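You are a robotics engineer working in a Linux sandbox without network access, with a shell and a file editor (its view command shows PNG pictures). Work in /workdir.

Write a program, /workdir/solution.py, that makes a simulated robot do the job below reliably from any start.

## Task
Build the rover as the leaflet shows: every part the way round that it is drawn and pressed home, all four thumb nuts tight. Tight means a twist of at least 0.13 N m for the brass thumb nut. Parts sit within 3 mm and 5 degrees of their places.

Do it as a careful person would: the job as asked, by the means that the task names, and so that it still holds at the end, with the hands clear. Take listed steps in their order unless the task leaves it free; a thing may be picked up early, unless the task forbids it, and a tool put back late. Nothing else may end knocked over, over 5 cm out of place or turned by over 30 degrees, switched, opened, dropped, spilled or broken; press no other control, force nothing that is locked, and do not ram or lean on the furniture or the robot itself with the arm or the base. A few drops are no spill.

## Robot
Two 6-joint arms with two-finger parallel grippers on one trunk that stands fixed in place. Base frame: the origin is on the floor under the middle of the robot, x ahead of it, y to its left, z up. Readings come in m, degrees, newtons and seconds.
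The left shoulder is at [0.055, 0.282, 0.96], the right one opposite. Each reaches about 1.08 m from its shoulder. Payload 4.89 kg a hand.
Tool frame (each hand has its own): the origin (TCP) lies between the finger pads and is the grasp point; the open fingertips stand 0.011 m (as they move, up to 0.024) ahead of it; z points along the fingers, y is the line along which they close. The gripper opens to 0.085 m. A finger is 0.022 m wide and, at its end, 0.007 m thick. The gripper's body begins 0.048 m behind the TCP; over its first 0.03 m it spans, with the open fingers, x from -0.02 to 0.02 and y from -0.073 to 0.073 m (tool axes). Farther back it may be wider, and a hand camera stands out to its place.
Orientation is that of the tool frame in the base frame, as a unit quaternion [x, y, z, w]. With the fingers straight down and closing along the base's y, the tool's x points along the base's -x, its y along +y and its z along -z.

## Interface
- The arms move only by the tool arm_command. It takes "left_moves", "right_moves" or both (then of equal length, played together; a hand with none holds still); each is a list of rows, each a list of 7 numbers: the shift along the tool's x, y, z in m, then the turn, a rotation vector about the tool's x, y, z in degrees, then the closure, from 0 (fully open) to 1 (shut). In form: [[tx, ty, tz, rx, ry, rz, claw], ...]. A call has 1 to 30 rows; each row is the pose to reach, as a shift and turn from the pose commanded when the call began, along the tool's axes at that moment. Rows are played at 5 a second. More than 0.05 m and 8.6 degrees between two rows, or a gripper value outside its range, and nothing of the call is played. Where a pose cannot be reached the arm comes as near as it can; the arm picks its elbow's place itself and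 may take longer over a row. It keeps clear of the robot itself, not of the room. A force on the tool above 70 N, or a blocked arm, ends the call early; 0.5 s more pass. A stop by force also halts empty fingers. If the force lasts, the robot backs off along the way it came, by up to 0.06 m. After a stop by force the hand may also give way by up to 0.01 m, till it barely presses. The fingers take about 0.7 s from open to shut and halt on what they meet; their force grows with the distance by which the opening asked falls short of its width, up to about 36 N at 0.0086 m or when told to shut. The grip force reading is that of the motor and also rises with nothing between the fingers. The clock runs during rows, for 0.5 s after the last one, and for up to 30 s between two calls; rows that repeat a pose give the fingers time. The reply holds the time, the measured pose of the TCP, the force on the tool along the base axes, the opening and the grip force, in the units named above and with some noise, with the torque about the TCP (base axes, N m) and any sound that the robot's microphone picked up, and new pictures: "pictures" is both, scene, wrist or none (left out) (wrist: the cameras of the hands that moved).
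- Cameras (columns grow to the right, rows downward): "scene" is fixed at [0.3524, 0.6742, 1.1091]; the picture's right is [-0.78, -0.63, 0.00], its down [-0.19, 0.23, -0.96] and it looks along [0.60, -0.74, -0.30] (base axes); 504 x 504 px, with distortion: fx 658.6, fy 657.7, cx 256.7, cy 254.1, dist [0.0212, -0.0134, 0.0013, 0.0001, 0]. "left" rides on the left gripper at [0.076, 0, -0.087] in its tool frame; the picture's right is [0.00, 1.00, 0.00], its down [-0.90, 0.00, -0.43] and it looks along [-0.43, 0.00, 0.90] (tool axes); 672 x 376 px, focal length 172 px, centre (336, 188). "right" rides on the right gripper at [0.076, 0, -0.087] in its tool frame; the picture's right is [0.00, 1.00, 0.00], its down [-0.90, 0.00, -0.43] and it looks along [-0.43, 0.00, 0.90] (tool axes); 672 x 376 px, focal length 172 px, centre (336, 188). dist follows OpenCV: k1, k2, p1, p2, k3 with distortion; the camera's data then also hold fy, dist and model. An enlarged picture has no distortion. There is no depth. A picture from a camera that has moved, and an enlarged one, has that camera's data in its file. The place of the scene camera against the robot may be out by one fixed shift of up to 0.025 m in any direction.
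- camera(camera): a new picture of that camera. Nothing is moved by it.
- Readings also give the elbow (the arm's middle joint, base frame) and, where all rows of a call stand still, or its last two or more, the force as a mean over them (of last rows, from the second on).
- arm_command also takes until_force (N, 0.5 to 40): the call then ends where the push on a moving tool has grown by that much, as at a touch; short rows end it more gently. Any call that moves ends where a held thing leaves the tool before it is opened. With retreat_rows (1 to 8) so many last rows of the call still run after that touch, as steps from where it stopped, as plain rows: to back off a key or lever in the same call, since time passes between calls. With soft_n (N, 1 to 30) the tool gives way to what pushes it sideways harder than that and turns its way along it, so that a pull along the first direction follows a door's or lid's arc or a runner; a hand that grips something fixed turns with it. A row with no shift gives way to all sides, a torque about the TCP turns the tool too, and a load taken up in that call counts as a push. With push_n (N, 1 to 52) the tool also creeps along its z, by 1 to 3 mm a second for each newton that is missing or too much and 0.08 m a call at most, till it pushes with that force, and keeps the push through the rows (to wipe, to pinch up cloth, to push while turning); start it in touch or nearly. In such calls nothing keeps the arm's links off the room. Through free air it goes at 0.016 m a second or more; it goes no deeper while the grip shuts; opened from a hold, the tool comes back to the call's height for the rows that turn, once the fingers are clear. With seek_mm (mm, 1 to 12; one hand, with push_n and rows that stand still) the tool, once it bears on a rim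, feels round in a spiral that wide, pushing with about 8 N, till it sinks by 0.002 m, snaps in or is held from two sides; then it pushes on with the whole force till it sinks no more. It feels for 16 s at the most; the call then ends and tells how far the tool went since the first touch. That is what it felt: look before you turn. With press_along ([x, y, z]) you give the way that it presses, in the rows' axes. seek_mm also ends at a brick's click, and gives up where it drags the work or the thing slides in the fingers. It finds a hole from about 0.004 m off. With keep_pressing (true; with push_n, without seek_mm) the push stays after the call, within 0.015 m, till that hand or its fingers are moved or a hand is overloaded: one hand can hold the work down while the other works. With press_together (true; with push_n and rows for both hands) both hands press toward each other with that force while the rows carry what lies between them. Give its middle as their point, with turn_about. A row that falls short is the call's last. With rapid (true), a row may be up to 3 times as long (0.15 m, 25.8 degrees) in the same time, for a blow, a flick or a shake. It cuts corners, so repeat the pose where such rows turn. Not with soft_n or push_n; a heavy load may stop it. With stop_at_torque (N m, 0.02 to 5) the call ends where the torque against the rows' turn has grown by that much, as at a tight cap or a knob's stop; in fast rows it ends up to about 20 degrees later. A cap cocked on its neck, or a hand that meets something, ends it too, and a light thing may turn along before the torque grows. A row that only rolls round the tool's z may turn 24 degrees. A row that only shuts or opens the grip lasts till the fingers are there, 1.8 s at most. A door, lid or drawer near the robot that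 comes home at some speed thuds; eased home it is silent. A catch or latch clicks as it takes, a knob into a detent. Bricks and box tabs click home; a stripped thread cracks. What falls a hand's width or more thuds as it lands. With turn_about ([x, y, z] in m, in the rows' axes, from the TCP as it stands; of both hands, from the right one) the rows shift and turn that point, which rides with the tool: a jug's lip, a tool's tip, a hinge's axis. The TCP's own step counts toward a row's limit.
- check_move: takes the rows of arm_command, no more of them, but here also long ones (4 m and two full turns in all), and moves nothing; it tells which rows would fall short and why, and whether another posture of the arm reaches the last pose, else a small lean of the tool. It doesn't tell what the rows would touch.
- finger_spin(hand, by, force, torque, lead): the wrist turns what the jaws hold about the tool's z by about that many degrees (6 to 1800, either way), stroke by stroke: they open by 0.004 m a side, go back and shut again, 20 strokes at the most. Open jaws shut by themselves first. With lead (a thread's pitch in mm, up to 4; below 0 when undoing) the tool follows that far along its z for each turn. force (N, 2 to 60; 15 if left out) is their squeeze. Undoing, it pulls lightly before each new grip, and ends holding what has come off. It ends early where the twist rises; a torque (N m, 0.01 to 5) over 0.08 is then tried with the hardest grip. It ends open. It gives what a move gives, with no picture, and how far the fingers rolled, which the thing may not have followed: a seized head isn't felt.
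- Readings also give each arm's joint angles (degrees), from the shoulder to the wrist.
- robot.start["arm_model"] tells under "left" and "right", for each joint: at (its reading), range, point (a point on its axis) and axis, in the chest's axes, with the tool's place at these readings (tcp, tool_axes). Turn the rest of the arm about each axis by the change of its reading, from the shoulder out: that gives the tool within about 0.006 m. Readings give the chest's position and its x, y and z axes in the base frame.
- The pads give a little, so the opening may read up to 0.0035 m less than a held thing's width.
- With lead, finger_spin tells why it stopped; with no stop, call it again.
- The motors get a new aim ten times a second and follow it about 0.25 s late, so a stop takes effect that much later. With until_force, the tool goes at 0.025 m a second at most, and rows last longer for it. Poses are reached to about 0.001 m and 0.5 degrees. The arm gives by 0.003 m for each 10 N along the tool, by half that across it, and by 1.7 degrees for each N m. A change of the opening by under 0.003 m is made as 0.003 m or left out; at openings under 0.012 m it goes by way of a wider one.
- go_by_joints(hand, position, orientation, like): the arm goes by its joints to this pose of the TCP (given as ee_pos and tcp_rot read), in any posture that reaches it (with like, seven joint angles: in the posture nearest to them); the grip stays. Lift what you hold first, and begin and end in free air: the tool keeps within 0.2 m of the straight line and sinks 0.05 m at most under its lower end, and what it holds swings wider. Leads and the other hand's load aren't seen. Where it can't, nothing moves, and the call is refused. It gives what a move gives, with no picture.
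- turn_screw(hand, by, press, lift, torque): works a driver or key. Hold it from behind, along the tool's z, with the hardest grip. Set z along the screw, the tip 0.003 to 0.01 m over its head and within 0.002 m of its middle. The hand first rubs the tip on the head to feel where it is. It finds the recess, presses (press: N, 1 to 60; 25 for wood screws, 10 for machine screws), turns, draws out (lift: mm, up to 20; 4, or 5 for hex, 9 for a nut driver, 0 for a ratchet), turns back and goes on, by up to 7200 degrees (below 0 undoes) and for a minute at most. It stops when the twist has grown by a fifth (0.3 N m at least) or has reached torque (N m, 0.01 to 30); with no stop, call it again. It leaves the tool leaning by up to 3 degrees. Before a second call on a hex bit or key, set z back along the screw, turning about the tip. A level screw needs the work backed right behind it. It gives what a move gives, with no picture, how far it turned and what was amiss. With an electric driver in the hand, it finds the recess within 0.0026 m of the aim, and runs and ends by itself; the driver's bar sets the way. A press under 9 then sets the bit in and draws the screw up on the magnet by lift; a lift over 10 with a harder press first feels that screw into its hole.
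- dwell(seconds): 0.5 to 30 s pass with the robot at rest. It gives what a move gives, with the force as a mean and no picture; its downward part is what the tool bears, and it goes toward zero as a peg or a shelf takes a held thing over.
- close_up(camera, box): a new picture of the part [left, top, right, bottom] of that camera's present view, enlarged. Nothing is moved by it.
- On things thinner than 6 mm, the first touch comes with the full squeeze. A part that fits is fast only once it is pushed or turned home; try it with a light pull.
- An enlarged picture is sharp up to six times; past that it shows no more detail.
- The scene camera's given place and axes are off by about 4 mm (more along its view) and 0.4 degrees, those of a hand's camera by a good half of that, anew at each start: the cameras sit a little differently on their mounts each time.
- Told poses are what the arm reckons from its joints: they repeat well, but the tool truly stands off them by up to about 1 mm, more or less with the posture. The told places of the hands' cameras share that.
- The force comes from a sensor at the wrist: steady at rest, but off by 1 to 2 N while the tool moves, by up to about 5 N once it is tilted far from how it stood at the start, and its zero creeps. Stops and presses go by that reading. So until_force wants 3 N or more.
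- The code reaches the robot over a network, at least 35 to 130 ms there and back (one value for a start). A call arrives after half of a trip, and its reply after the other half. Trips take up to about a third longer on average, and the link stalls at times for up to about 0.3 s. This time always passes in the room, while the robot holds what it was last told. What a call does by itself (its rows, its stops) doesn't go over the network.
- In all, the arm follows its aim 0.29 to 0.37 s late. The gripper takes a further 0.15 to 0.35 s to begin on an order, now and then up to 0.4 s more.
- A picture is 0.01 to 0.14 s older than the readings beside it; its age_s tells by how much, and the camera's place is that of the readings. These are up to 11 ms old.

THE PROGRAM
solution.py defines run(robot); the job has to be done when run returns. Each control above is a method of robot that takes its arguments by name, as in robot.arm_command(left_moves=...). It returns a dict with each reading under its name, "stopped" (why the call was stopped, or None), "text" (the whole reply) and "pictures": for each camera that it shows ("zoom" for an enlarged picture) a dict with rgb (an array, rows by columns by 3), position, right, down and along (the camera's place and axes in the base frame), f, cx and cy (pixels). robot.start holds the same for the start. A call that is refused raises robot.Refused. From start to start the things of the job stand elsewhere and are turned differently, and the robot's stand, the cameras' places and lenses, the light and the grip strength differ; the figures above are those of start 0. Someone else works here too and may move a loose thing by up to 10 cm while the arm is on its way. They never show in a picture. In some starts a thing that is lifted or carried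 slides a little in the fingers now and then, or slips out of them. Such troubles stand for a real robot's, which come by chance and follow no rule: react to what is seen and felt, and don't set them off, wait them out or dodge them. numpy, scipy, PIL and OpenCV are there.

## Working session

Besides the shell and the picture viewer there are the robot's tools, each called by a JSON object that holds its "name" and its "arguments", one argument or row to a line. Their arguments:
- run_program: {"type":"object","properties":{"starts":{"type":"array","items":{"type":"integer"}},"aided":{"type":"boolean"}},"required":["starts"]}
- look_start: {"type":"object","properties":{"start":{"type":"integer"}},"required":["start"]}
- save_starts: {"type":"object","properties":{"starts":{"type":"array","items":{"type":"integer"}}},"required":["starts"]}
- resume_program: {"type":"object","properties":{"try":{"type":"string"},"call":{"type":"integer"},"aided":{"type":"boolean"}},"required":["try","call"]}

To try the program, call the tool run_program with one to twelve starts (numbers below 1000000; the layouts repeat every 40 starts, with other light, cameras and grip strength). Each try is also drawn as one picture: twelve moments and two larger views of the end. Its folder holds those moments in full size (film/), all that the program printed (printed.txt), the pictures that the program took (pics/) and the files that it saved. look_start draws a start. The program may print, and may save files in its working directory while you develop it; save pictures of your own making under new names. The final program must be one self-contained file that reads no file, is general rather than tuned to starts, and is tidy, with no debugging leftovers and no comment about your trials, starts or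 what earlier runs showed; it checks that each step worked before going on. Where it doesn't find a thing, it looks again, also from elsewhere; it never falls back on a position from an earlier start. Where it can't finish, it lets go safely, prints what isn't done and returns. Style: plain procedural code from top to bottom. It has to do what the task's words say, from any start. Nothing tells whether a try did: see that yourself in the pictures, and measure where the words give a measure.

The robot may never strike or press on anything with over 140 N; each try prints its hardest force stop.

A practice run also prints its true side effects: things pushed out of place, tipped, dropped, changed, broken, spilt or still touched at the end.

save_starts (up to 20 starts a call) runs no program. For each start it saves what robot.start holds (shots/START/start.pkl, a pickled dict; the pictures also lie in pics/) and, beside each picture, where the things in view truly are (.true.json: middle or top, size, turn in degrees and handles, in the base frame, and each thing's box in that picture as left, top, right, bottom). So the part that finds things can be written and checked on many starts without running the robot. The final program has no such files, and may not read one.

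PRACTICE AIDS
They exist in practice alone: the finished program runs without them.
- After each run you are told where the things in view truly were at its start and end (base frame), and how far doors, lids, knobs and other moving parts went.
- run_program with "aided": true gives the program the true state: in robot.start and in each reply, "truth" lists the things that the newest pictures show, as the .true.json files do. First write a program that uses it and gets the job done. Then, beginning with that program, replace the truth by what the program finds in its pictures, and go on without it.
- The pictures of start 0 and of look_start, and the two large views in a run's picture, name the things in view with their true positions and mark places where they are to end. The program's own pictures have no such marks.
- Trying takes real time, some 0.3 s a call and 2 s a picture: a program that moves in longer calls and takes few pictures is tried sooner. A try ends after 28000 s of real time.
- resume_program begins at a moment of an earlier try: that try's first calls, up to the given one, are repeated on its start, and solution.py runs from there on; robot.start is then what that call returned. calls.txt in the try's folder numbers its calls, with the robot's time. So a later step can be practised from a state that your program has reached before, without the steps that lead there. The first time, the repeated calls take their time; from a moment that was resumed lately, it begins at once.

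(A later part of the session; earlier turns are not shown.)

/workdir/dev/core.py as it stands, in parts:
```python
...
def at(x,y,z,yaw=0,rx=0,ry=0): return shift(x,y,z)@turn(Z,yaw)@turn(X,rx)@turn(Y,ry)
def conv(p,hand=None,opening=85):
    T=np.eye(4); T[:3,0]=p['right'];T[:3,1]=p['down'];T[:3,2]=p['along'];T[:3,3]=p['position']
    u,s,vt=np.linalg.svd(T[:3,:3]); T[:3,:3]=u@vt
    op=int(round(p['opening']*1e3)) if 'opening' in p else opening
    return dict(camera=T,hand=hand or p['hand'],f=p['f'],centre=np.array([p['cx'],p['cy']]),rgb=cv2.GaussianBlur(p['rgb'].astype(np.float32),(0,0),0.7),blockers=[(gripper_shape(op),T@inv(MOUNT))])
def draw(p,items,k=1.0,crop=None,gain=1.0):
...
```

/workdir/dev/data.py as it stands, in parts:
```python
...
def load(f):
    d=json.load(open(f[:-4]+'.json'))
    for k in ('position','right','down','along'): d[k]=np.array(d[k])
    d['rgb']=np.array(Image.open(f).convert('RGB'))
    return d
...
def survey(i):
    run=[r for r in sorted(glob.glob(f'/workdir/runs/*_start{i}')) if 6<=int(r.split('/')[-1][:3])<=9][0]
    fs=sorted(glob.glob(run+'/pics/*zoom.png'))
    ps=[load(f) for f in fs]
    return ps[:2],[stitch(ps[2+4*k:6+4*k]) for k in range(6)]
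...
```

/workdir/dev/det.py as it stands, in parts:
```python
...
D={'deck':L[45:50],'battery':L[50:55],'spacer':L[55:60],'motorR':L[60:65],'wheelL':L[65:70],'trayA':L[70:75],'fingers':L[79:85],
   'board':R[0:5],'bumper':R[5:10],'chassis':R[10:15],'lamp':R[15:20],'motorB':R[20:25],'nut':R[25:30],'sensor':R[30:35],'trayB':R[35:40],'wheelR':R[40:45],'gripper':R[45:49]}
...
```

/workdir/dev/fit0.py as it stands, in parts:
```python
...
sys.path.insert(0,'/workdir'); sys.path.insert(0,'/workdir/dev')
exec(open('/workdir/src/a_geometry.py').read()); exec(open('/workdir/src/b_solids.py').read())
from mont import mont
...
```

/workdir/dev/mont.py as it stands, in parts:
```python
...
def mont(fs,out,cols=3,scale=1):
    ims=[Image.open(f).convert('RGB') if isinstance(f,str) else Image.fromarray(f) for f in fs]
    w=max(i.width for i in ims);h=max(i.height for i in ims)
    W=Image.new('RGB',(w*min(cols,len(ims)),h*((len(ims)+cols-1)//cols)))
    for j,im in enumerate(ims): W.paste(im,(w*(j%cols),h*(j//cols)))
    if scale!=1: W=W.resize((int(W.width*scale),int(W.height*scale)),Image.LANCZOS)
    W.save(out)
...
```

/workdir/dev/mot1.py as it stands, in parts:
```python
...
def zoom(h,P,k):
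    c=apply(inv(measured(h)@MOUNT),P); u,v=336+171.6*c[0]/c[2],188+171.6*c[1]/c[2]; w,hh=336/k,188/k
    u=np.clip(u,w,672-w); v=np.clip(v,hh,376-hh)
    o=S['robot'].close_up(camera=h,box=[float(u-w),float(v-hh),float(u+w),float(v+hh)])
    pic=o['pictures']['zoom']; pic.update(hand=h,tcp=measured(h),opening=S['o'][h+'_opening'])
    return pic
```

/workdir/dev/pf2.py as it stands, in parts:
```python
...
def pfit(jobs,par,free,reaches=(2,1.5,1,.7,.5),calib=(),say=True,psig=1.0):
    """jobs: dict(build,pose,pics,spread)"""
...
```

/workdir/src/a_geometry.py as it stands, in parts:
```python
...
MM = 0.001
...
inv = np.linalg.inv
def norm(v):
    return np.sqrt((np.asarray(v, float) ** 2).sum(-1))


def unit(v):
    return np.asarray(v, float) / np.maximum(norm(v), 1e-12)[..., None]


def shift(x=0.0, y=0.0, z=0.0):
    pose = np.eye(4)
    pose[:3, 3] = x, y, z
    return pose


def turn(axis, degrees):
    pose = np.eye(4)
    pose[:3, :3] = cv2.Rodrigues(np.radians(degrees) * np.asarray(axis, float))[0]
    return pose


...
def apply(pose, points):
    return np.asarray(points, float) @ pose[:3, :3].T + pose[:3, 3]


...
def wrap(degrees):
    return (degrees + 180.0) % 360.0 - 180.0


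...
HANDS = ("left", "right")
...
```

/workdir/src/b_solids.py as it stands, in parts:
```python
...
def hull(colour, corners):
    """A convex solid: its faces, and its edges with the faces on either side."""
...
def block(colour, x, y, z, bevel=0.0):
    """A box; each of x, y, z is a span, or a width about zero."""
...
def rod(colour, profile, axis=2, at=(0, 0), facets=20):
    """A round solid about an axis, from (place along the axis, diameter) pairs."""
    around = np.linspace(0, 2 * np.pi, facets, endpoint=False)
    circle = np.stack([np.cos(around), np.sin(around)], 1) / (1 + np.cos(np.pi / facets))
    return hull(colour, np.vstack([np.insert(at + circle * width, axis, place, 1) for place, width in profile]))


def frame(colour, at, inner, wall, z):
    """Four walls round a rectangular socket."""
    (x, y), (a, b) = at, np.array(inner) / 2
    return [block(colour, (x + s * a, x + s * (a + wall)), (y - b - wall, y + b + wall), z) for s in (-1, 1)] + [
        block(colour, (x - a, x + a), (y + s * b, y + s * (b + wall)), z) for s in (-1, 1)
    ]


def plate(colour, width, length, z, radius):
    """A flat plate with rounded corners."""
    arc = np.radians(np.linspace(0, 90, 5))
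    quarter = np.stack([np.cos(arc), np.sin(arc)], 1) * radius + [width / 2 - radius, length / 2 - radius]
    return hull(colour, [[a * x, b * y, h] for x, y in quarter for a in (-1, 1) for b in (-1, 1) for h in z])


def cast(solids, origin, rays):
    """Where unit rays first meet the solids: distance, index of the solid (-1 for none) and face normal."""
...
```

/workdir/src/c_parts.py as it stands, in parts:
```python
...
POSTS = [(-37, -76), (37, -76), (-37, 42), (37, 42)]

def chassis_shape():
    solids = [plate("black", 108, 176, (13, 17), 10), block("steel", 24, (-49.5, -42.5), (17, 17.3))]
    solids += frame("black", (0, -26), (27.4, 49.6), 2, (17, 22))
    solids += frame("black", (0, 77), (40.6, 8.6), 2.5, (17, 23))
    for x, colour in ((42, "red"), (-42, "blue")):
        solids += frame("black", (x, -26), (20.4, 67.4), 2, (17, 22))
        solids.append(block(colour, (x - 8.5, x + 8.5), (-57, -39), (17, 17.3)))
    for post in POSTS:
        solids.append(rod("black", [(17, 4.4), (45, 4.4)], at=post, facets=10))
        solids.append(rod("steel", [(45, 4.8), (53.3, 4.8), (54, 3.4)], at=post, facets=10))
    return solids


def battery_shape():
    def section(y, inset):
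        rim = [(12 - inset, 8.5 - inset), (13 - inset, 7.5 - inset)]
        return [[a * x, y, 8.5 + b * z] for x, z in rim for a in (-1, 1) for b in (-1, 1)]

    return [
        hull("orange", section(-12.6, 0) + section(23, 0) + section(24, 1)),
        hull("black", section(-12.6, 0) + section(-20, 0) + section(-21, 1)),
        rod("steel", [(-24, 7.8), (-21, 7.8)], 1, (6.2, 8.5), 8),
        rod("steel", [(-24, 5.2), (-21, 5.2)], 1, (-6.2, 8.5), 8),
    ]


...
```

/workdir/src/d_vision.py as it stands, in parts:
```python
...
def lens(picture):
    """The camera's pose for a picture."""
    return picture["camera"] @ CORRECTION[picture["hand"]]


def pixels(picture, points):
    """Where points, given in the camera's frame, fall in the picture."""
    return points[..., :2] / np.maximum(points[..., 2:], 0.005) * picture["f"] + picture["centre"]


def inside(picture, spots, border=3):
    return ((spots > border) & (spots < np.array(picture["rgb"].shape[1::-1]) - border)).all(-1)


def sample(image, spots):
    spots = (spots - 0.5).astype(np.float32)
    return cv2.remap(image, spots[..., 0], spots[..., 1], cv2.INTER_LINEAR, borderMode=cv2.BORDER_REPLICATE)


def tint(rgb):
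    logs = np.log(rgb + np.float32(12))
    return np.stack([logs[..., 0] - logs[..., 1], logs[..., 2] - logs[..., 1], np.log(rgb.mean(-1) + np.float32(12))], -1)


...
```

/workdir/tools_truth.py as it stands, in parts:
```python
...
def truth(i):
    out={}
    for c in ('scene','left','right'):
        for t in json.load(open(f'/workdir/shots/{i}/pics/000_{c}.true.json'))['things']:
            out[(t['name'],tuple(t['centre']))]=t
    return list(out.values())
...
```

```bash
cd /workdir; cat dev/data.py dev/mont.py tools_truth.py dev/det.py; cat dev/pf2.py dev/t2.py; ls runs/009_start34 runs/009_start34/pics | head -50; cat shots/34/pics/*scene*.true.json | head -c 1500
```

```text
import json,glob,numpy as np,sys
from PIL import Image
sys.path.insert(0,'/workdir')
def load(f):
    d=json.load(open(f[:-4]+'.json'))
    for k in ('position','right','down','along'): d[k]=np.array(d[k])
    d['rgb']=np.array(Image.open(f).convert('RGB'))
    return d
def stitch(ts):
    cx=max(t['cx'] for t in ts); cy=max(t['cy'] for t in ts)
    offs=[(int(round(cx-t['cx'])),int(round(cy-t['cy']))) for t in ts]
    W=max(o[0] for o in offs)+672;H=max(o[1] for o in offs)+376
    im=np.zeros((H,W,3),np.uint8)
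    for (u,v),t in zip(offs,ts): im[v:v+376,u:u+672]=t['rgb']
    d=dict(ts[0]); d.update(rgb=im,cx=cx,cy=cy); return d
def survey(i):
    run=[r for r in sorted(glob.glob(f'/workdir/runs/*_start{i}')) if 6<=int(r.split('/')[-1][:3])<=9][0]
    fs=sorted(glob.glob(run+'/pics/*zoom.png'))
    ps=[load(f) for f in fs]
    return ps[:2],[stitch(ps[2+4*k:6+4*k]) for k in range(6)]
import cv2
def proj(pic,P):
    d=np.asarray(P,float)-pic['position']; z=d@pic['along']
    return np.stack([pic['cx']+pic['f']*(d@pic['right'])/z,pic['cy']+pic['f']*(d@pic['down'])/z],-1)
def ortho(pic,x0,x1,y0,y1,z,res):
    X,Y=np.meshgrid(np.arange(x1,x0,-res),np.arange(y1,y0,-res),indexing='ij')
    uv=proj(pic,np.stack([X,Y,0*X+z],-1)).astype(np.float32)-0.5
    return cv2.remap(pic['rgb'],uv[...,0],uv[...,1],cv2.INTER_LINEAR)
import sys,glob
from PIL import Image
def mont(fs,out,cols=3,scale=1):
    ims=[Image.open(f).convert('RGB') if isinstance(f,str) else Image.fromarray(f) for f in fs]
    w=max(i.width for i in ims);h=max(i.height for i in ims)
    W=Image.new('RGB',(w*min(cols,len(ims)),h*((len(ims)+cols-1)//cols)))
    for j,im in enumerate(ims): W.paste(im,(w*(j%cols),h*(j//cols)))
    if scale!=1: W=W.resize((int(W.width*scale),int(W.height*scale)),Image.LANCZOS)
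    W.save(out)
if __name__=='__main__':
    mont(sys.argv[3:],'/workdir/tmp/a.png',int(sys.argv[1]),float(sys.argv[2]))
import json,glob,collections
def truth(i):
    out={}
    for c in ('scene','left','right'):
        for t in json.load(open(f'/workdir/shots/{i}/pics/000_{c}.true.json'))['things']:
            out[(t['name'],tuple(t['centre']))]=t
    return list(out.values())
if __name__=='__main__':
    by=collections.defaultdict(list)
    for i in range(40):
        for t in truth(i): by[t['name']].append((i,t))
    for n,l in by.items():
        print('==',n,len(l),set(tuple(t['size']) for i,t in l), set(k for i,t in l for k in t))
        if 'spacer' in n or 'nut' in n:
            print([ (i,t['centre'],t['tilt']) for i,t in l if t['tilt']>2])
            import numpy as np
            c=np.array([t['centre'] for i,t in l]);print(c.min(0),c.max(0))
            continue
        print('; '.join(f"{i}: {t['centre'][0]:.3f} {t['centre'][1]:.3f} {t['centre'][2]:.3f} y{t['yaw']:.0f} t{t['tilt']}" for i,t in l))
import pickle,sys,numpy as np
sys.path.insert(0,'/workdir'); sys.path.insert(0,'/workdir/dev')
L=pickle.load(open('/workdir/runs/010_start34/log.pkl','rb')); R=pickle.load(open('/workdir/runs/012_start34/log.pkl','rb'))
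for p in L+R:
    for k in ('position','right','down','along'): p[k]=np.array(p[k],float)
D={'deck':L[45:50],'battery':L[50:55],'spacer':L[55:60],'motorR':L[60:65],'wheelL':L[65:70],'trayA':L[70:75],'fingers':L[79:85],
   'board':R[0:5],'bumper':R[5:10],'chassis':R[10:15],'lamp':R[15:20],'motorB':R[20:25],'nut':R[25:30],'sensor':R[30:35],'trayB':R[35:40],'wheelR':R[40:45],'gripper':R[45:49]}
if __name__=='__main__':
    from mont import mont
    mont([p['rgb'] for n in sys.argv[2:] for p in D[n]],'/workdir/tmp/a.png',3,float(sys.argv[1]))
    for n in sys.argv[2:]:
        for p in D[n]: print(n,np.round(p['position'],3),round(p['f']),round(p['cx']),round(p['cy']))
for p in L:
    if isinstance(p['tcp'],tuple):
        T=np.eye(4); T[:3,3]=p['tcp'][0]; T[:3,:3]=p['tcp'][1]; p['tcp']=T
from core import *
def pfit(jobs,par,free,reaches=(2,1.5,1,.7,.5),calib=(),say=True,psig=1.0):
    """jobs: dict(build,pose,pics,spread)"""
    nf=len(free); n=nf+6*len(jobs)+6*len(calib); gone=np.zeros(n); U=np.repeat([MM,np.radians(1)],3)
    sig=np.r_[np.full(nf,psig),np.concatenate([np.array(j.get('spread',(20,20,20,30,30,30)))*U for j in jobs]),np.tile(np.array([2,2,2,.25,.25,.25])*U,len(calib))]
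    for reach in reaches:
        terms=[]
        for k,j in enumerate(jobs):
            sol=j['build'](par); V=np.vstack([s['corners'] for s in sol]); offs=np.cumsum([0]+[len(s['corners']) for s in sol]); Eg=np.vstack([s['edges']+o for s,o in zip(sol,offs)])
            dV=np.array([(np.vstack([s['corners'] for s in j['build']({**par,q:par[q]+.01})])-V)/.01 for q in free]).reshape(nf,len(V),3)
            for p in j['pics']:
                t=edge_term(p,sol,j['pose'],reach*MM)
                if not t: continue
                C=inv(lens(p))@j['pose']; P=apply(inv(C),edges_in(p,sol,j['pose'],5)['points'])
                a,d=V[Eg[:,0]],V[Eg[:,1]]-V[Eg[:,0]]; u=np.clip(((P[:,None]-a)*d).sum(-1)/(d*d).sum(-1),0,1); e=norm(a+u[...,None]*d-P[:,None]).argmin(1); u=u[np.arange(len(P)),e][:,None]
                S=np.zeros((len(P),n)); dP=dV[:,Eg[e,0]]*(1-u)+dV[:,Eg[e,1]]*u
                S[:,:nf]=np.einsum('knj,nj->nk',dP,t['slopes'][:,:3]@C[:3,:3])
                S[:,nf+6*k:nf+6*k+6]=t['slopes']@carried(inv(lens(p))@placed(np.eye(4),j['pose'][:3,3]))
                if p['hand'] in calib: o=nf+6*len(jobs)+6*calib.index(p['hand']); S[:,o:o+6]=-t['slopes']
                terms.append({**t,'slopes':S})
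        x=best_step(terms,np.diag(1/sig**2),-gone); gone+=x
        for i,q in enumerate(free): par[q]+=x[i]
        for k,j in enumerate(jobs): A=placed(np.eye(4),j['pose'][:3,3]); j['pose']=A@nudge(x[nf+6*k:nf+6*k+6])@inv(A)@j['pose']
        for i,h in enumerate(calib): o=nf+6*len(jobs)+6*i; CORRECTION[h]=CORRECTION[h]@nudge(x[o:o+6])
    if say:
        print(' '.join('%s=%.2f'%(q,par[q]) for q in free))
        for j in jobs: print('  ',ps(j['pose']))
        for h in calib: print('  cam',h,np.round(CORRECTION[h][:3,3]*1e3,2),np.round(rotvec(CORRECTION[h]),2))
from pf2 import *
from det import D
Lg=[conv(p) for p in pickle.load(open('../runs/013_start34/log.pkl','rb'))]
CORRECTION['left']=shift(-.0017,-.0013,.0021)@turn(unit([.1,.19,-.16]),.27); CORRECTION['right']=shift(.0007,.00295,-.0002)@turn(X,.25)
def ch(p):
    z=p['z']; s=[plate("black",p['w'],p['l'],(z-p['t'],z),10),block("steel",p['sw'],(p['s0'],p['s1']),(z,z+.3))]
    s+=frame("black",(0,p['by']),(p['bw'],p['bl']),p['bwall'],(z,p['bz']))+frame("black",(0,p['uy']),(p['uw'],p['ul']),p['uwall'],(z,p['uz']))
    for k,c in((1,'red'),(-1,'blue')):
        x=k*p['mx']; s+=frame("black",(x,p['my']),(p['mw'],p['ml']),p['mwall'],(z,p['mz'])); s.append(block(c,(x-p['pw'],x+p['pw']),(p['p0'],p['p1']),(z,z+.3)))
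        for y in(p['y0'],p['y1']): s+=[rod("black",[(z,p['d1']),(p['z1'],p['d1'])],at=(k*p['px'],y),facets=10),rod("steel",[(p['z1'],p['d2']),(p['z2']-.7,p['d2']),(p['z2'],p['d3'])],at=(k*p['px'],y),facets=10)]
    return s
par=dict(z=17,w=108,l=176,t=4,sw=24,s0=-49.5,s1=-42.5,by=-26,bw=27.4,bl=49.6,bwall=2.4,bz=22,uy=77,uw=40.6,ul=8.6,uwall=2.5,uz=23,mx=42,my=-26,mw=20.4,ml=67.4,mwall=2.4,mz=22,pw=8.5,p0=-57,p1=-39,y0=-76,y1=42,px=37,d1=4.4,z1=45,d2=4.8,z2=54,d3=3.4)
j=dict(build=ch,pose=at(.650,.0405,.74,85.5),pics=Lg[:20:2]+[conv(p) for p in D['chassis']],spread=(20,20,.001,.001,.001,10))
pfit([j],par,[],(3,2),calib=('left',)); pfit([j],par,list(par),(2,2,1.5,1,1,.7,.5,.5),calib=('left',))
mont([draw(Lg[i],[(ch(par),j['pose'])],1.4) for i in(8,2,12,18)],'../tmp/a.png',2,1)
runs/009_start34:
calls.txt
film
film.png
log.pkl
pics
printed.txt
solution.py

runs/009_start34/pics:
000_left.json
000_left.png
000_right.json
000_right.png
000_scene.json
000_scene.png
002_zoom.json
002_zoom.png
003_zoom.json
003_zoom.png
006_zoom.json
006_zoom.png
007_zoom.json
007_zoom.png
008_zoom.json
008_zoom.png
009_zoom.json
009_zoom.png
010_zoom.json
010_zoom.png
011_zoom.json
011_zoom.png
012_zoom.json
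012_zoom.png
013_zoom.json
013_zoom.png
015_zoom.json
015_zoom.png
016_zoom.json
016_zoom.png
017_zoom.json
017_zoom.png
018_zoom.json
018_zoom.png
019_zoom.json
019_zoom.png
020_zoom.json
020_zoom.png
021_zoom.json
021_zoom.png
{"time_s": 0.0, "things": [{"name": "rover chassis", "centre": [0.649, 0.04, 0.767], "size": [0.108, 0.176, 0.053], "yaw": -95.0, "tilt": 0, "foot_top_z": [0.74, 0.793], "box": [227, 182, 339, 266]}, {"name": "orange nine volt battery", "centre": [0.543, 0.36, 0.753], "size": [0.026, 0.048, 0.017], "yaw": -89.0, "tilt": 0, "foot_top_z": [0.745, 0.762], "box": [155, 350, 192, 388]}, {"name": "white spacer", "centre": [0.758, 0.173, 0.754], "size": [0.012, 0.012, 0.028], "yaw": -2.0, "tilt": 0, "foot_top_z": [0.74, 0.768], "box": [176, 225, 185, 243]}, {"name": "white spacer", "centre": [0.541, 0.401, 0.759], "size": [0.012, 0.012, 0.028], "yaw": 148.0, "tilt": 0, "foot_top_z": [0.745, 0.773], "box": [141, 373, 154, 395]}, {"name": "white spacer", "centre": [0.604, 0.367, 0.759], "size": [0.012, 0.012, 0.028], "yaw": -52.0, "tilt": 0, "foot_top_z": [0.745, 0.773], "box": [133, 332, 146, 354]}, {"name": "white spacer", "centre": [0.49, 0.372, 0.759], "size": [0.012, 0.012, 0.028], "yaw": 84.0, "tilt": 0, "foot_top_z": [0.745, 0.773], "box": [185, 383, 197, 406]}, {"name": "teal deck", "centre": [0.712, 0.314, 0.764], "size": [0.096, 0.16, 0.014], "yaw": 12.0, "tilt": 0, "foot_top_z": [0.757, 0.771], "box": [62, 246, 184, 333]}, {"name": "red-ended gear motor", "centre": [0.529, 0.242, 0.756], "size": [0.019, 0.066, 0.022], "yaw": -89.0, "tilt": 0, "foot_top_z": [0.745, 0.768], "box": [225, 308, 267, 346]}, {"name": "rover wheel", "centre": [0.543, 0.283, 0.773], "size": [0.056, 
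```

View /workdir/start0/pics/000_scene.png

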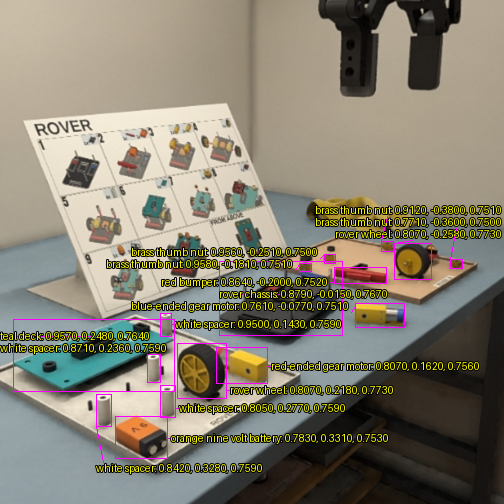

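```bash
cd /workdir/dev; cat > t4.py <<'E'
from pf2 import *
from det import D
Lg=[conv(p) for p in pickle.load(open('../runs/013_start34/log.pkl','rb'))]
CORRECTION['left']=shift(-.0017,-.0013,.0021)@turn(unit([.1,.19,-.16]),.27); CORRECTION['right']=shift(.0007,.00295,-.0002)@turn(X,.25)
def frame2(colour, at, inner, wall, z, lead):
    (x, y), (a, b) = at, np.array(inner) / 2
    section = [(0, z[0]), (0, z[1] - lead), (lead, z[1]), (wall, z[1]), (wall, z[0])]
    return [hull(colour, [[x + s * (a + d), y + e * (b + d), h] for d, h in section for e in (-1, 1)]) for s in (-1, 1)] + [
        hull(colour, [[x + e * (a + d), y + s * (b + d), h] for d, h in section for e in (-1, 1)]) for s in (-1, 1)]
def crisp(ss):
    for s in ss: s['crisp']=(s['sides'][:,0]*s['sides'][:,1]).sum(1)<0.75
    return ss
def ch(p):
    z=p['z']; s=[plate("black",p['w'],p['l'],(z-p['t'],z),10),block("steel",p['sw'],(p['s0'],p['s1']),(z,z+.3))]
    s+=crisp(frame2("black",(0,p['by']),(p['bw'],p['bl']),p['bwall'],(z,p['bz']),p['lead'])+frame2("black",(0,p['uy']),(p['uw'],p['ul']),p['uwall'],(z,p['uz']),p['lead']))
    for k,c in((1,'red'),(-1,'blue')):
        x=k*p['mx']; s+=crisp(frame2("black",(x,p['my']),(p['mw'],p['ml']),p['mwall'],(z,p['mz']),p['lead'])); s.append(block(c,(x-p['pw'],x+p['pw']),(p['p0'],p['p1']),(z,z+.3)))
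        for y in(p['y0'],p['y1']): s+=[rod("black",[(z,p['d1']),(p['z1'],p['d1'])],at=(k*p['px'],y),facets=10),rod("steel",[(p['z1'],p['d2']),(p['z2']-.7,p['d2']),(p['z2'],p['d3'])],at=(k*p['px'],y),facets=10)]
    return s
par=dict(z=17,w=108,l=176,t=4,sw=24,s0=-49.5,s1=-42.5,by=-25.5,bw=27.2,bl=50,bwall=2.6,bz=22.5,uy=76.8,uw=40.8,ul=8.6,uwall=2.6,uz=23,mx=41.7,my=-25.5,mw=19.7,ml=67,mwall=2.6,mz=22.5,pw=8.5,p0=-57,p1=-39,y0=-76,y1=42,px=37,d1=4.4,z1=45,d2=4.8,z2=54,d3=3.4,lead=.9)
j=dict(build=ch,pose=at(.650,.0405,.74,85.5),pics=Lg[:20]+[conv(p) for p in D['chassis']],spread=(20,20,.001,.001,.001,10))
free=[k for k in par if k not in('y0','y1','px','z')]
pfit([j],par,[],(3,2),calib=('left',)); pfit([j],par,free,(1.5,1,1,.7,.5,.5),calib=('left',))
mont([draw(Lg[i],[(ch(par),j['pose'])],1.4) for i in(8,2,12,18)],'../tmp/a.png',2,1)
E
time python t4.py
```

```text
   [649.6  40.7 740. ] [85.45  0.    0.  ]
  cam left [-1.66 -1.52  0.17] [-0.15  0.18 -0.09]
w=107.43 l=175.33 t=2.92 sw=24.08 s0=-48.95 s1=-43.02 by=-26.05 bw=27.21 bl=49.35 bwall=2.42 bz=22.93 uy=75.85 uw=40.46 ul=8.55 uwall=2.44 uz=23.72 mx=40.97 my=-26.06 mw=19.47 ml=66.41 mwall=2.43 mz=22.83 pw=8.55 p0=-57.00 p1=-38.94 d1=4.74 z1=44.15 d2=4.89 z2=52.91 d3=3.29 lead=0.79
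   [649.1  40.8 740. ] [85.45  0.   -0.  ]
  cam left [-1.39 -2.07  2.27] [-0.12  0.12 -0.1 ]
real	0m19.487s
user	0m18.402s
sys	0m0.894s
```

View /workdir/tmp/a.png

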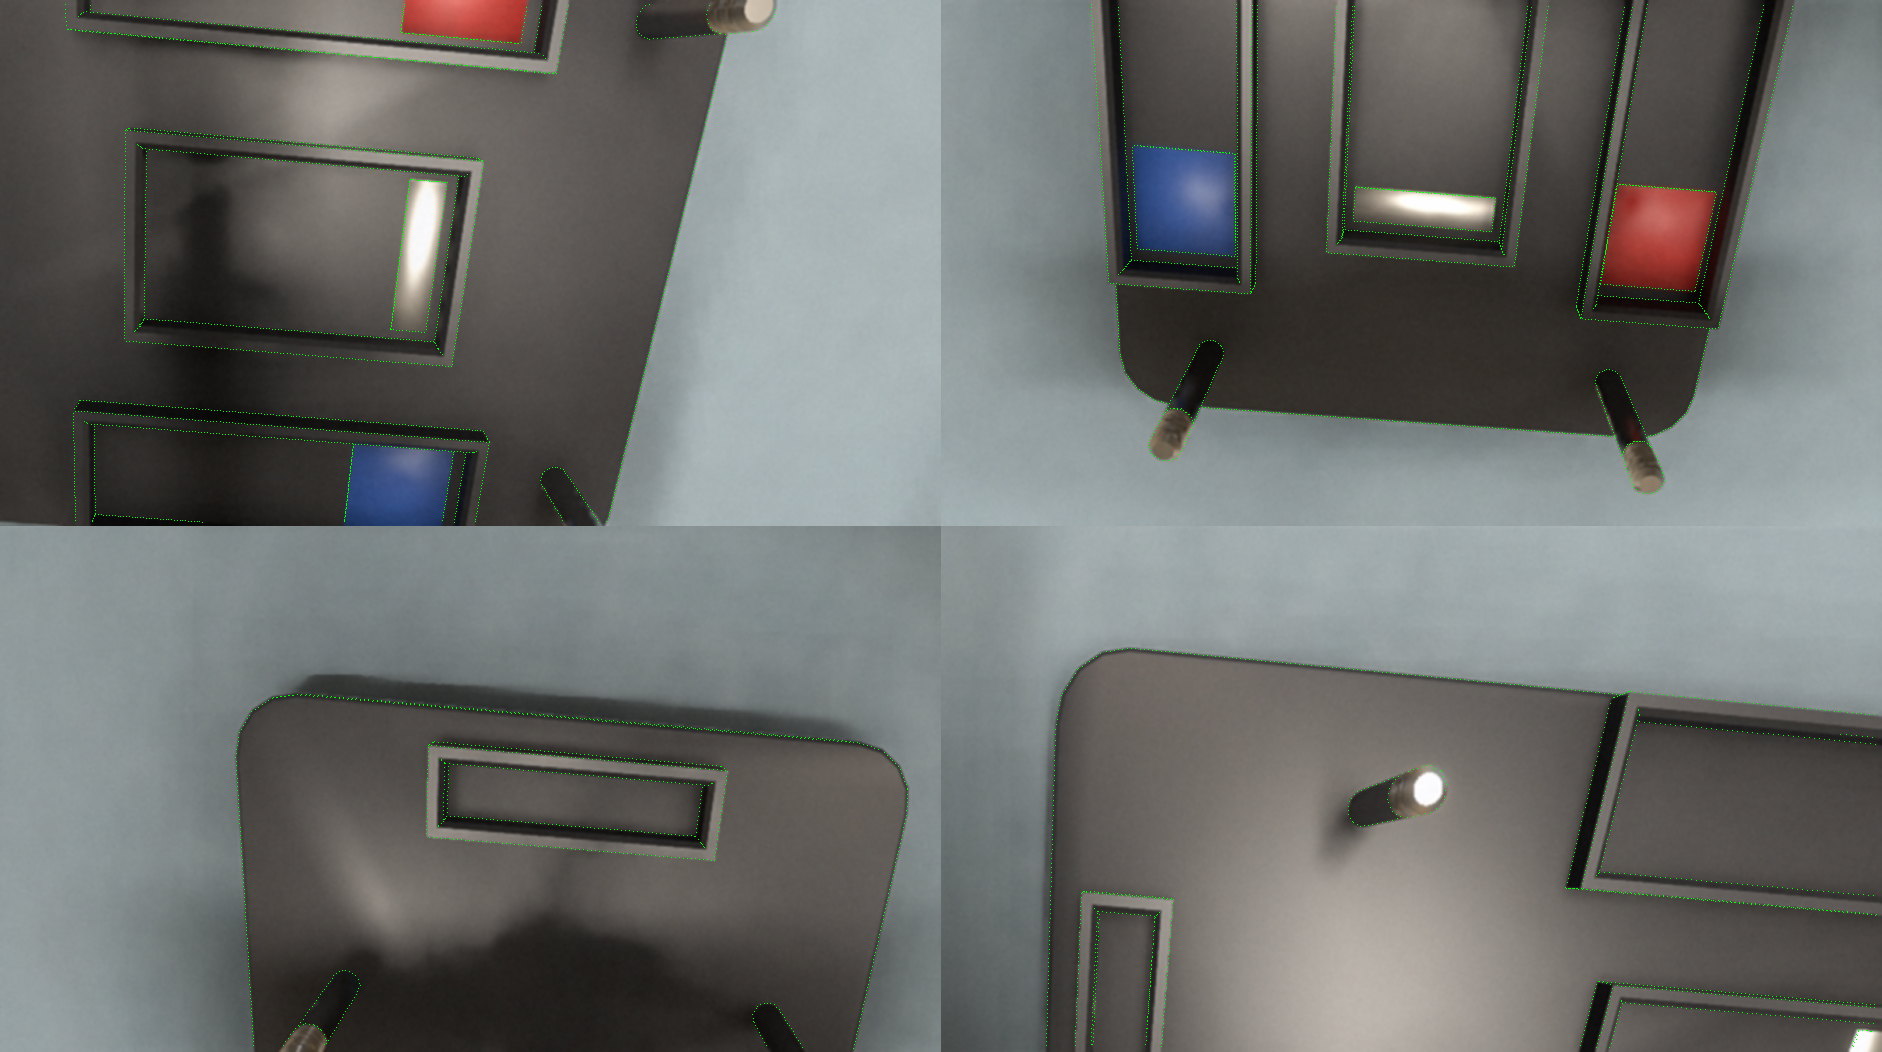

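```bash
cd /workdir; python - <<'E'
import re
s=open('src/b_solids.py').read()
old=s[s.index('def frame('):s.index('def plate(')]
new='''def frame(colour, at, inner, wall, z, lead=0.8):
    """Four walls round a rectangular socket, with a lead-in at the top."""
    (x, y), (a, b) = at, np.array(inner) / 2
    section = [(0, z[0]), (0, z[1] - lead), (lead, z[1]), (wall, z[1]), (wall, z[0])]
    sides = [[(1, 1), (1, -1)], [(-1, 1), (-1, -1)], [(1, 1), (-1, 1)], [(1, -1), (-1, -1)]]
    return [hull(colour, [[x + u * (a + d), y + v * (b + d), h] for d, h in section for u, v in ends]) for ends in sides]


'''
s=s.replace(old,new); open('src/b_solids.py','w').write(s)
s=open('src/c_parts.py').read()
old=s[s.index('def chassis_shape'):s.index('def battery_shape')]
new='''def chassis_shape():
    solids = [plate("black", 107.7, 175.7, (14, 17), 10), block("steel", 24, (-49, -43), (17, 17.3))]
    solids += frame("black", (0, -26), (27.2, 49.2), 2.4, (17, 23))
    solids += frame("black", (0, 76), (40.5, 8.5), 2.4, (17, 24))
    for x, colour in ((41, "red"), (-41, "blue")):
        solids += frame("black", (x, -26), (19.5, 66.5), 2.4, (17, 23))
        solids.append(block(colour, (x - 8.5, x + 8.5), (-57, -39), (17, 17.3)))
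    for post in POSTS:
        solids.append(rod("black", [(17, 4.8), (44, 4.8)], at=post, facets=10))
        solids.append(rod("steel", [(44, 4.9), (52.3, 4.9), (53, 3.4)], at=post, facets=10))
    return solids


'''
s=s.replace(old,new); open('src/c_parts.py','w').write(s)
E
cd dev; cat > v1.py <<'E'
from core import *
from data import survey
hi,st=survey(int(sys.argv[1]))
mont([h['rgb'] for h in hi]+[cv2.resize(s['rgb'],(672,376),interpolation=cv2.INTER_AREA) for s in st],'../tmp/a.png',2,1.2)
for s in hi+st: print(np.round(s['position'],3),np.round(s['along'],2),s['f'])
E
python v1.py 8; python - <<'E'
import sys; sys.path.insert(0,'/workdir')
from tools_truth import truth
for i in range(40):
    T=truth(i)
    print(i,' '.join('%s:%d'%(t['name'].split()[-1][:4],t['tilt']) for t in T if t['tilt']>3), sum('nut' in t['name'] for t in T),end=' | ')
E
```

```text
[ 0.6  -0.2   1.19] [ 0.65  0.   -0.76] 257.1
[0.6  0.2  1.18] [ 0.65  0.   -0.76] 257.1
[ 0.75 -0.47  1.07] [ 0.    0.43 -0.9 ] 600.7
[0.75 0.03 1.07] [-0.   -0.43 -0.9 ] 600.7
[ 0.75 -0.32  1.07] [ 0.    0.43 -0.9 ] 600.7
[0.75 0.18 1.07] [-0.   -0.43 -0.9 ] 600.7
[ 0.75 -0.17  1.07] [ 0.    0.43 -0.9 ] 600.7
[0.75 0.33 1.07] [-0.   -0.43 -0.9 ] 600.7
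0 whee:90 whee:90 bump:90 nut:7 nut:8 4 | 1 deck:6 whee:90 whee:90 bump:90 4 | 2 whee:90 whee:90 4 | 3 whee:90 whee:90 nut:27 4 | 4 whee:90 whee:90 4 | 5 whee:90 whee:90 4 | 6 whee:90 whee:90 4 | 7 whee:90 whee:90 4 | 8 deck:6 whee:90 whee:90 bump:90 4 | 9 whee:90 whee:90 bump:90 nut:28 4 | 10 deck:6 whee:90 whee:90 bump:90 nut:5 nut:7 4 | 11 deck:7 whee:90 whee:90 nut:8 4 | 12 whee:90 whee:90 bump:90 nut:30 4 | 13 deck:9 whee:90 whee:90 nut:30 4 | 14 whee:90 whee:90 bump:90 4 | 15 whee:90 whee:90 bump:90 nut:27 4 | 16 deck:5 whee:90 whee:90 nut:20 nut:4 4 | 17 spac:6 whee:90 whee:90 bump:90 4 | 18 spac:90 whee:90 whee:90 bump:90 nut:33 4 | 19 whee:90 whee:90 bump:90 4 | 20 whee:90 whee:90 bump:90 nut:180 4 | 21 deck:6 whee:90 whee:90 bump:90 4 | 22 whee:90 whee:90 bump:90 4 | 23 deck:7 whee:90 whee:90 4 | 24 whee:90 whee:90 bump:90 4 | 25 spac:90 spac:7 whee:90 whee:90 nut:180 4 | 26 spac:90 whee:90 whee:90 bump:90 4 | 27 deck:10 whee:90 whee:90 nut:180 4 | 28 whee:90 whee:90 4 | 29 deck:6 whee:90 whee:90 bump:90 nut:7 nut:7 4 | 30 deck:6 whee:90 whee:90 bump:90 4 | 31 whee:90 whee:90 bump:51 nut:28 4 | 32 spac:90 whee:90 whee:90 bump:90 4 | 33 deck:9 whee:90 whee:90 bump:90 4 | 34 whee:90 whee:90 bump:90 nut:7 4 | 35 deck:6 whee:90 whee:90 bump:90 4 | 36 whee:90 whee:90 nut:30 4 | 37 whee:90 whee:90 bump:90 nut:4 4 | 38 whee:90 whee:90 4 | 39 whee:90 whee:90 bump:90 4 | 
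```

View /workdir/tmp/a.png

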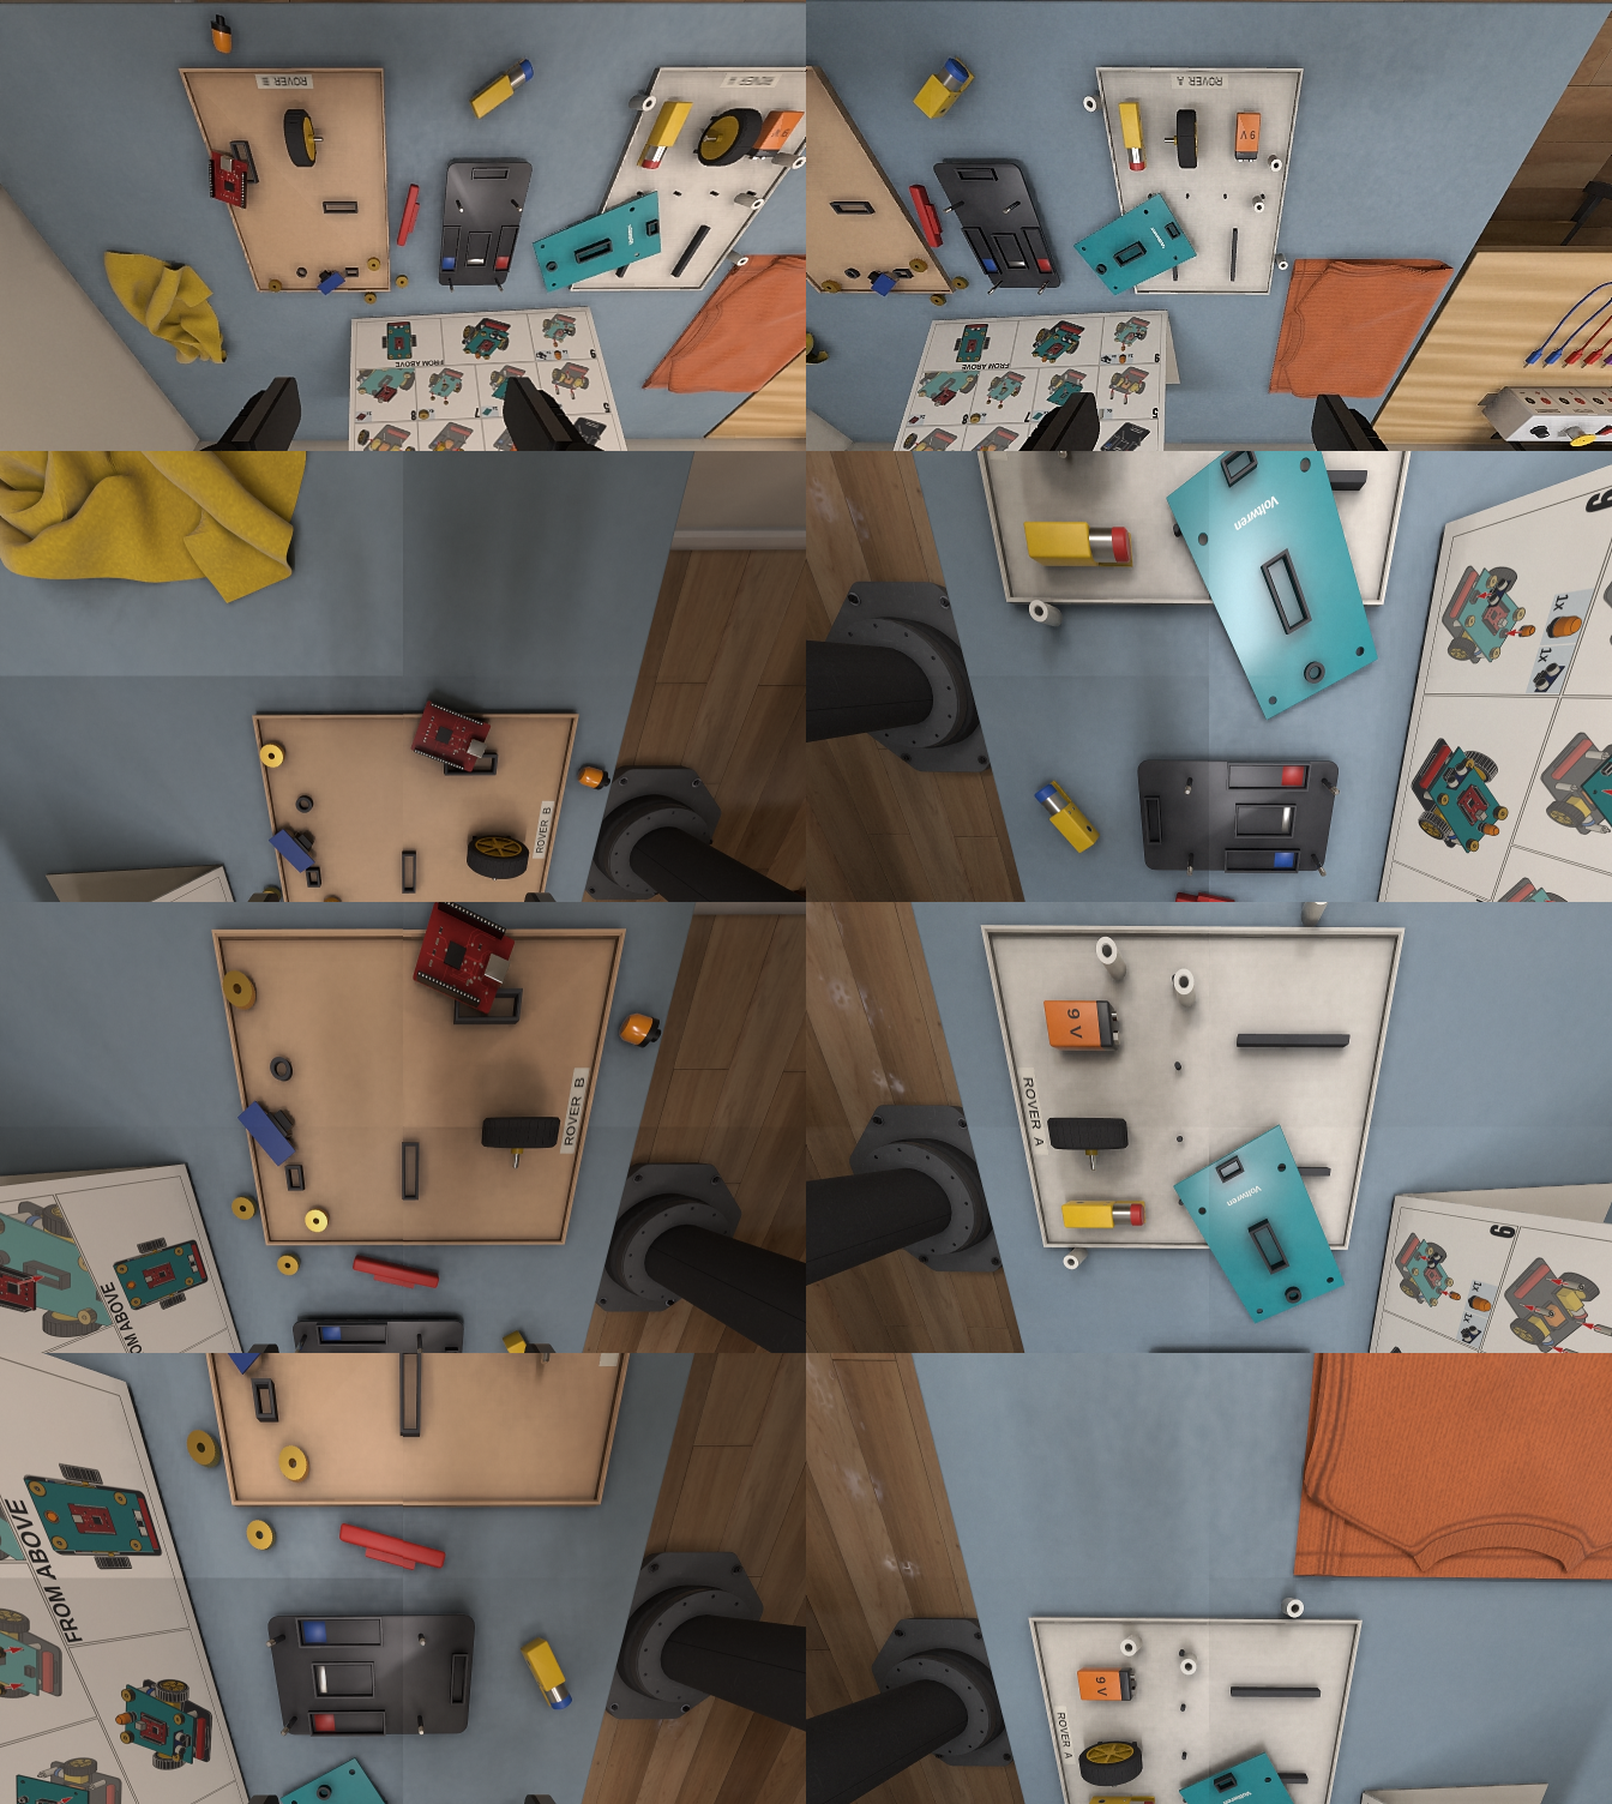

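```bash
cd /workdir/dev; cat >> core.py <<'E'
def tiles(i):
    run=[r for r in sorted(glob.glob(f'/workdir/runs/*_start{i}')) if 6<=int(r.split('/')[-1][:3])<=9][0]
    ps=[load(f) for f in sorted(glob.glob(run+'/pics/*zoom.png'))]
    hands=['right','left']+[('right','left')[(k//4)%2] for k in range(24)]
    return [conv(p,h) for p,h in zip(ps,hands)]
def tposes(i):
    out=[]
    for t in truth(i):
        n=t['name']; c=np.array(t['centre']); y=t['yaw']
        for key,kind,dz in (('chassis','chassis',26.5),('battery','battery',8.5),('deck','deck',7),('red-ended','red motor',11),('blue-ended','blue motor',11),('spacer','spacer',0),('nut','nut',5.5),('bumper','bumper',3),('wheel','wheel',0)):
            if key in n: out.append((kind,at(*c,y+180)@shift(0,0,-dz*MM),t['tilt']))
    return out
E
cat > c1.py <<'E'
from core import *
import collections
ST=collections.defaultdict(list)
for i in range(0,40):
    P=tiles(i); tp=tposes(i); wl=[T for k,T,t in tp if k=='wheel']; xw=np.mean([T[0,3] for T in wl]); yc=np.mean([T[1,3] for T in wl])
    wb={}
    for h in HANDS:
        v=[]
        for p in P[2:]:
            if p['hand']!=h: continue
            pts=np.array([[xw+a,yc+b,.74] for a in np.arange(-.07,.2,.01) for b in np.arange(-.12,.12,.01)])
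            s=pixels(p,apply(inv(lens(p)),pts)); s=s[inside(p,s)]
            if len(s): v.append(tint(sample(p['rgb'],s[None])[0]))
        v=np.vstack(v); wb[h]=np.median(v[v[:,2]>4.3],0)
        ST['table'].append(np.r_[wb[h]])
    for p in P[2:]:
        off=np.r_[wb[p['hand']][:2]-[-.15,.09],0]
        for k,T,t in tp:
            if t>3 or k in('wheel',): continue
            c=apply(inv(lens(p)),T[:3,3]); s=pixels(p,c)
            if not inside(p,s,40): continue
            r=max(norm(so['middle'])+so['radius'] for so in SHAPES[k])*p['f']/c[2]
            g=np.linspace(-r,r,50); sp=s+np.stack(np.meshgrid(g,g),-1); C=inv(T)@lens(p)
            rays=unit(np.concatenate([(sp-p['centre'])/p['f'],np.ones((50,50,1))],-1)).reshape(-1,3)@C[:3,:3].T
            d,w,n=cast(SHAPES[k],C[:3,3],rays); col=np.array([so['colour'] for so in SHAPES[k]]+[''])[w].reshape(50,50)
            ti=tint(sample(p['rgb'],sp))-off
            for cc in set(col.ravel())-{''}:
                m=ndimage.binary_erosion((col==cc)&inside(p,sp),iterations=max(1,int(round(.0025*p['f']/c[2]/(g[1]-g[0])))))
                if m.sum()>3: ST[k+' '+cc].append(np.median(ti[m],0))
        for nm,b in(('tan',-.238),('white tray',.238)):
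            pts=np.array([[xw+a,yc+b+e,.745] for a in np.arange(.03,.12,.01) for e in np.arange(-.07,.07,.01)]); s=pixels(p,apply(inv(lens(p)),pts)); s=s[inside(p,s)]
            if len(s)>60: ST[nm].append(np.median(tint(sample(p['rgb'],s[None])[0]),0)-off)
for k in sorted(ST):
    v=np.array(ST[k]); hue=np.degrees(np.arctan2(v[:,1],v[:,0])); m=np.degrees(np.arctan2(*np.median(v[:,:2],0)[::-1])); q=[2,10,50,90,98]
    print('%-20s n=%3d'%(k,len(v)),np.median(v,0)[:2],'hue',np.percentile(wrap(hue-m)+m,q).round(),'sat',np.percentile(norm(v[:,:2]),q),'L',np.percentile(v[:,2],q).round(1))
print(np.array(ST['table']).std(0),np.array(ST['table']).min(0),np.array(ST['table']).max(0))
E
time python c1.py
```

```text
battery black        n= 78 [-0.04  0.03] hue [-14. 132. 141. 162. 230.] sat [0.02 0.03 0.05 0.06 0.09] L [4.1 4.2 4.4 4.6 4.7]
battery orange       n= 78 [ 0.45 -0.5 ] hue [-55. -52. -48. -44. -43.] sat [0.51 0.58 0.66 0.75 0.76] L [4.7 4.8 4.9 5.1 5.2]
battery steel        n=  1 [ 0.   -0.06] hue [-86. -86. -86. -86. -86.] sat [0.06 0.06 0.06 0.06 0.06] L [4.7 4.7 4.7 4.7 4.7]
blue motor blue      n= 75 [-0.39  0.53] hue [113. 122. 126. 130. 140.] sat [0.15 0.53 0.66 0.75 0.79] L [4.3 4.4 4.6 4.8 4.8]
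blue motor steel     n= 76 [ 0.01 -0.05] hue [-177. -137.  -84.  -70.  -59.] sat [0.03 0.03 0.05 0.09 0.2 ] L [4.3 4.5 4.7 4.8 4.9]
blue motor yellow    n= 76 [ 0.14 -1.01] hue [-84. -83. -82. -81. -80.] sat [0.74 0.86 1.02 1.17 1.25] L [4.6 4.8 5.  5.1 5.2]
bumper red           n=  5 [ 0.76 -0.01] hue [-1. -1. -1. -0. -0.] sat [0.76 0.76 0.76 0.78 0.79] L [4.8 4.8 4.8 4.9 5. ]
chassis black        n= 52 [-0.05  0.05] hue [130. 131. 134. 137. 138.] sat [0.05 0.06 0.07 0.08 0.08] L [4.1 4.2 4.4 4.6 4.7]
chassis blue         n= 21 [-0.31  0.5 ] hue [119. 120. 122. 128. 129.] sat [0.45 0.47 0.59 0.72 0.76] L [4.4 4.5 4.7 5.  5. ]
chassis red          n= 22 [ 0.7 -0. ] hue [-2. -2. -0.  2.  2.] sat [0.53 0.59 0.7  0.93 1.  ] L [4.3 4.4 4.8 4.9 5. ]
deck black           n=  8 [-0.11  0.06] hue [146. 148. 155. 162. 163.] sat [0.09 0.1  0.13 0.2  0.21] L [3.7 3.9 4.2 4.6 4.6]
deck teal            n= 49 [-0.64  0.06] hue [172. 173. 174. 175. 175.] sat [0.42 0.48 0.64 0.71 0.76] L [4.8 4.9 5.  5.2 5.3]
nut black            n=104 [ 0.17 -0.66] hue [-110.  -84.  -75.  -65.  -60.] sat [0.09 0.27 0.69 0.81 0.89] L [3.6 3.7 4.4 5.1 5.4]
nut brass            n=229 [ 0.13 -0.68] hue [-213. -106.  -79.  -76.  -75.] sat [0.07 0.18 0.69 0.74 0.77] L [4.3 4.5 4.9 5.5 5.6]
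red motor red        n= 81 [ 0.82 -0.05] hue [-8. -4. -3. -3. -2.] sat [0.48 0.7  0.82 0.9  0.94] L [4.5 4.5 4.7 4.9 4.9]
red motor steel      n= 81 [ 0.01 -0.06] hue [-108. -100.  -82.  -75.  -63.] sat [0.04 0.04 0.06 0.08 0.09] L [4.6 4.6 4.8 5.  5.1]
red motor yellow     n= 81 [ 0.14 -0.94] hue [-87. -84. -82. -81. -80.] sat [0.75 0.8  0.95 1.05 1.16] L [4.8 4.9 5.1 5.2 5.3]
spacer black         n= 89 [-0.02 -0.03] hue [-187. -158. -121.  -98.  -78.] sat [0.02 0.03 0.04 0.05 0.08] L [4.  4.1 4.6 5.4 5.5]
spacer white         n=224 [-0.02 -0.03] hue [-200. -169. -123.  -91.  -82.] sat [0.03 0.03 0.04 0.06 0.09] L [4.6 4.8 5.  5.3 5.5]
table                n= 80 [-0.08  0.03] hue [134. 139. 158. 192. 236.] sat [0.04 0.05 0.09 0.15 0.18] L [4.7 4.8 4.9 5.1 5.1]
tan                  n= 51 [ 0.11 -0.15] hue [-56. -56. -54. -52. -51.] sat [0.17 0.17 0.19 0.21 0.21] L [4.7 4.8 5.1 5.2 5.3]
white tray           n= 41 [-0.02 -0.02] hue [-185. -167. -140. -131. -121.] sat [0.02 0.03 0.03 0.04 0.04] L [5.2 5.2 5.4 5.5 5.6]
[0.03 0.04 0.11] [-0.19 -0.05  4.58] [-0.02  0.13  5.19]
real	0m21.859s
user	0m18.987s
sys	0m1.498s
```

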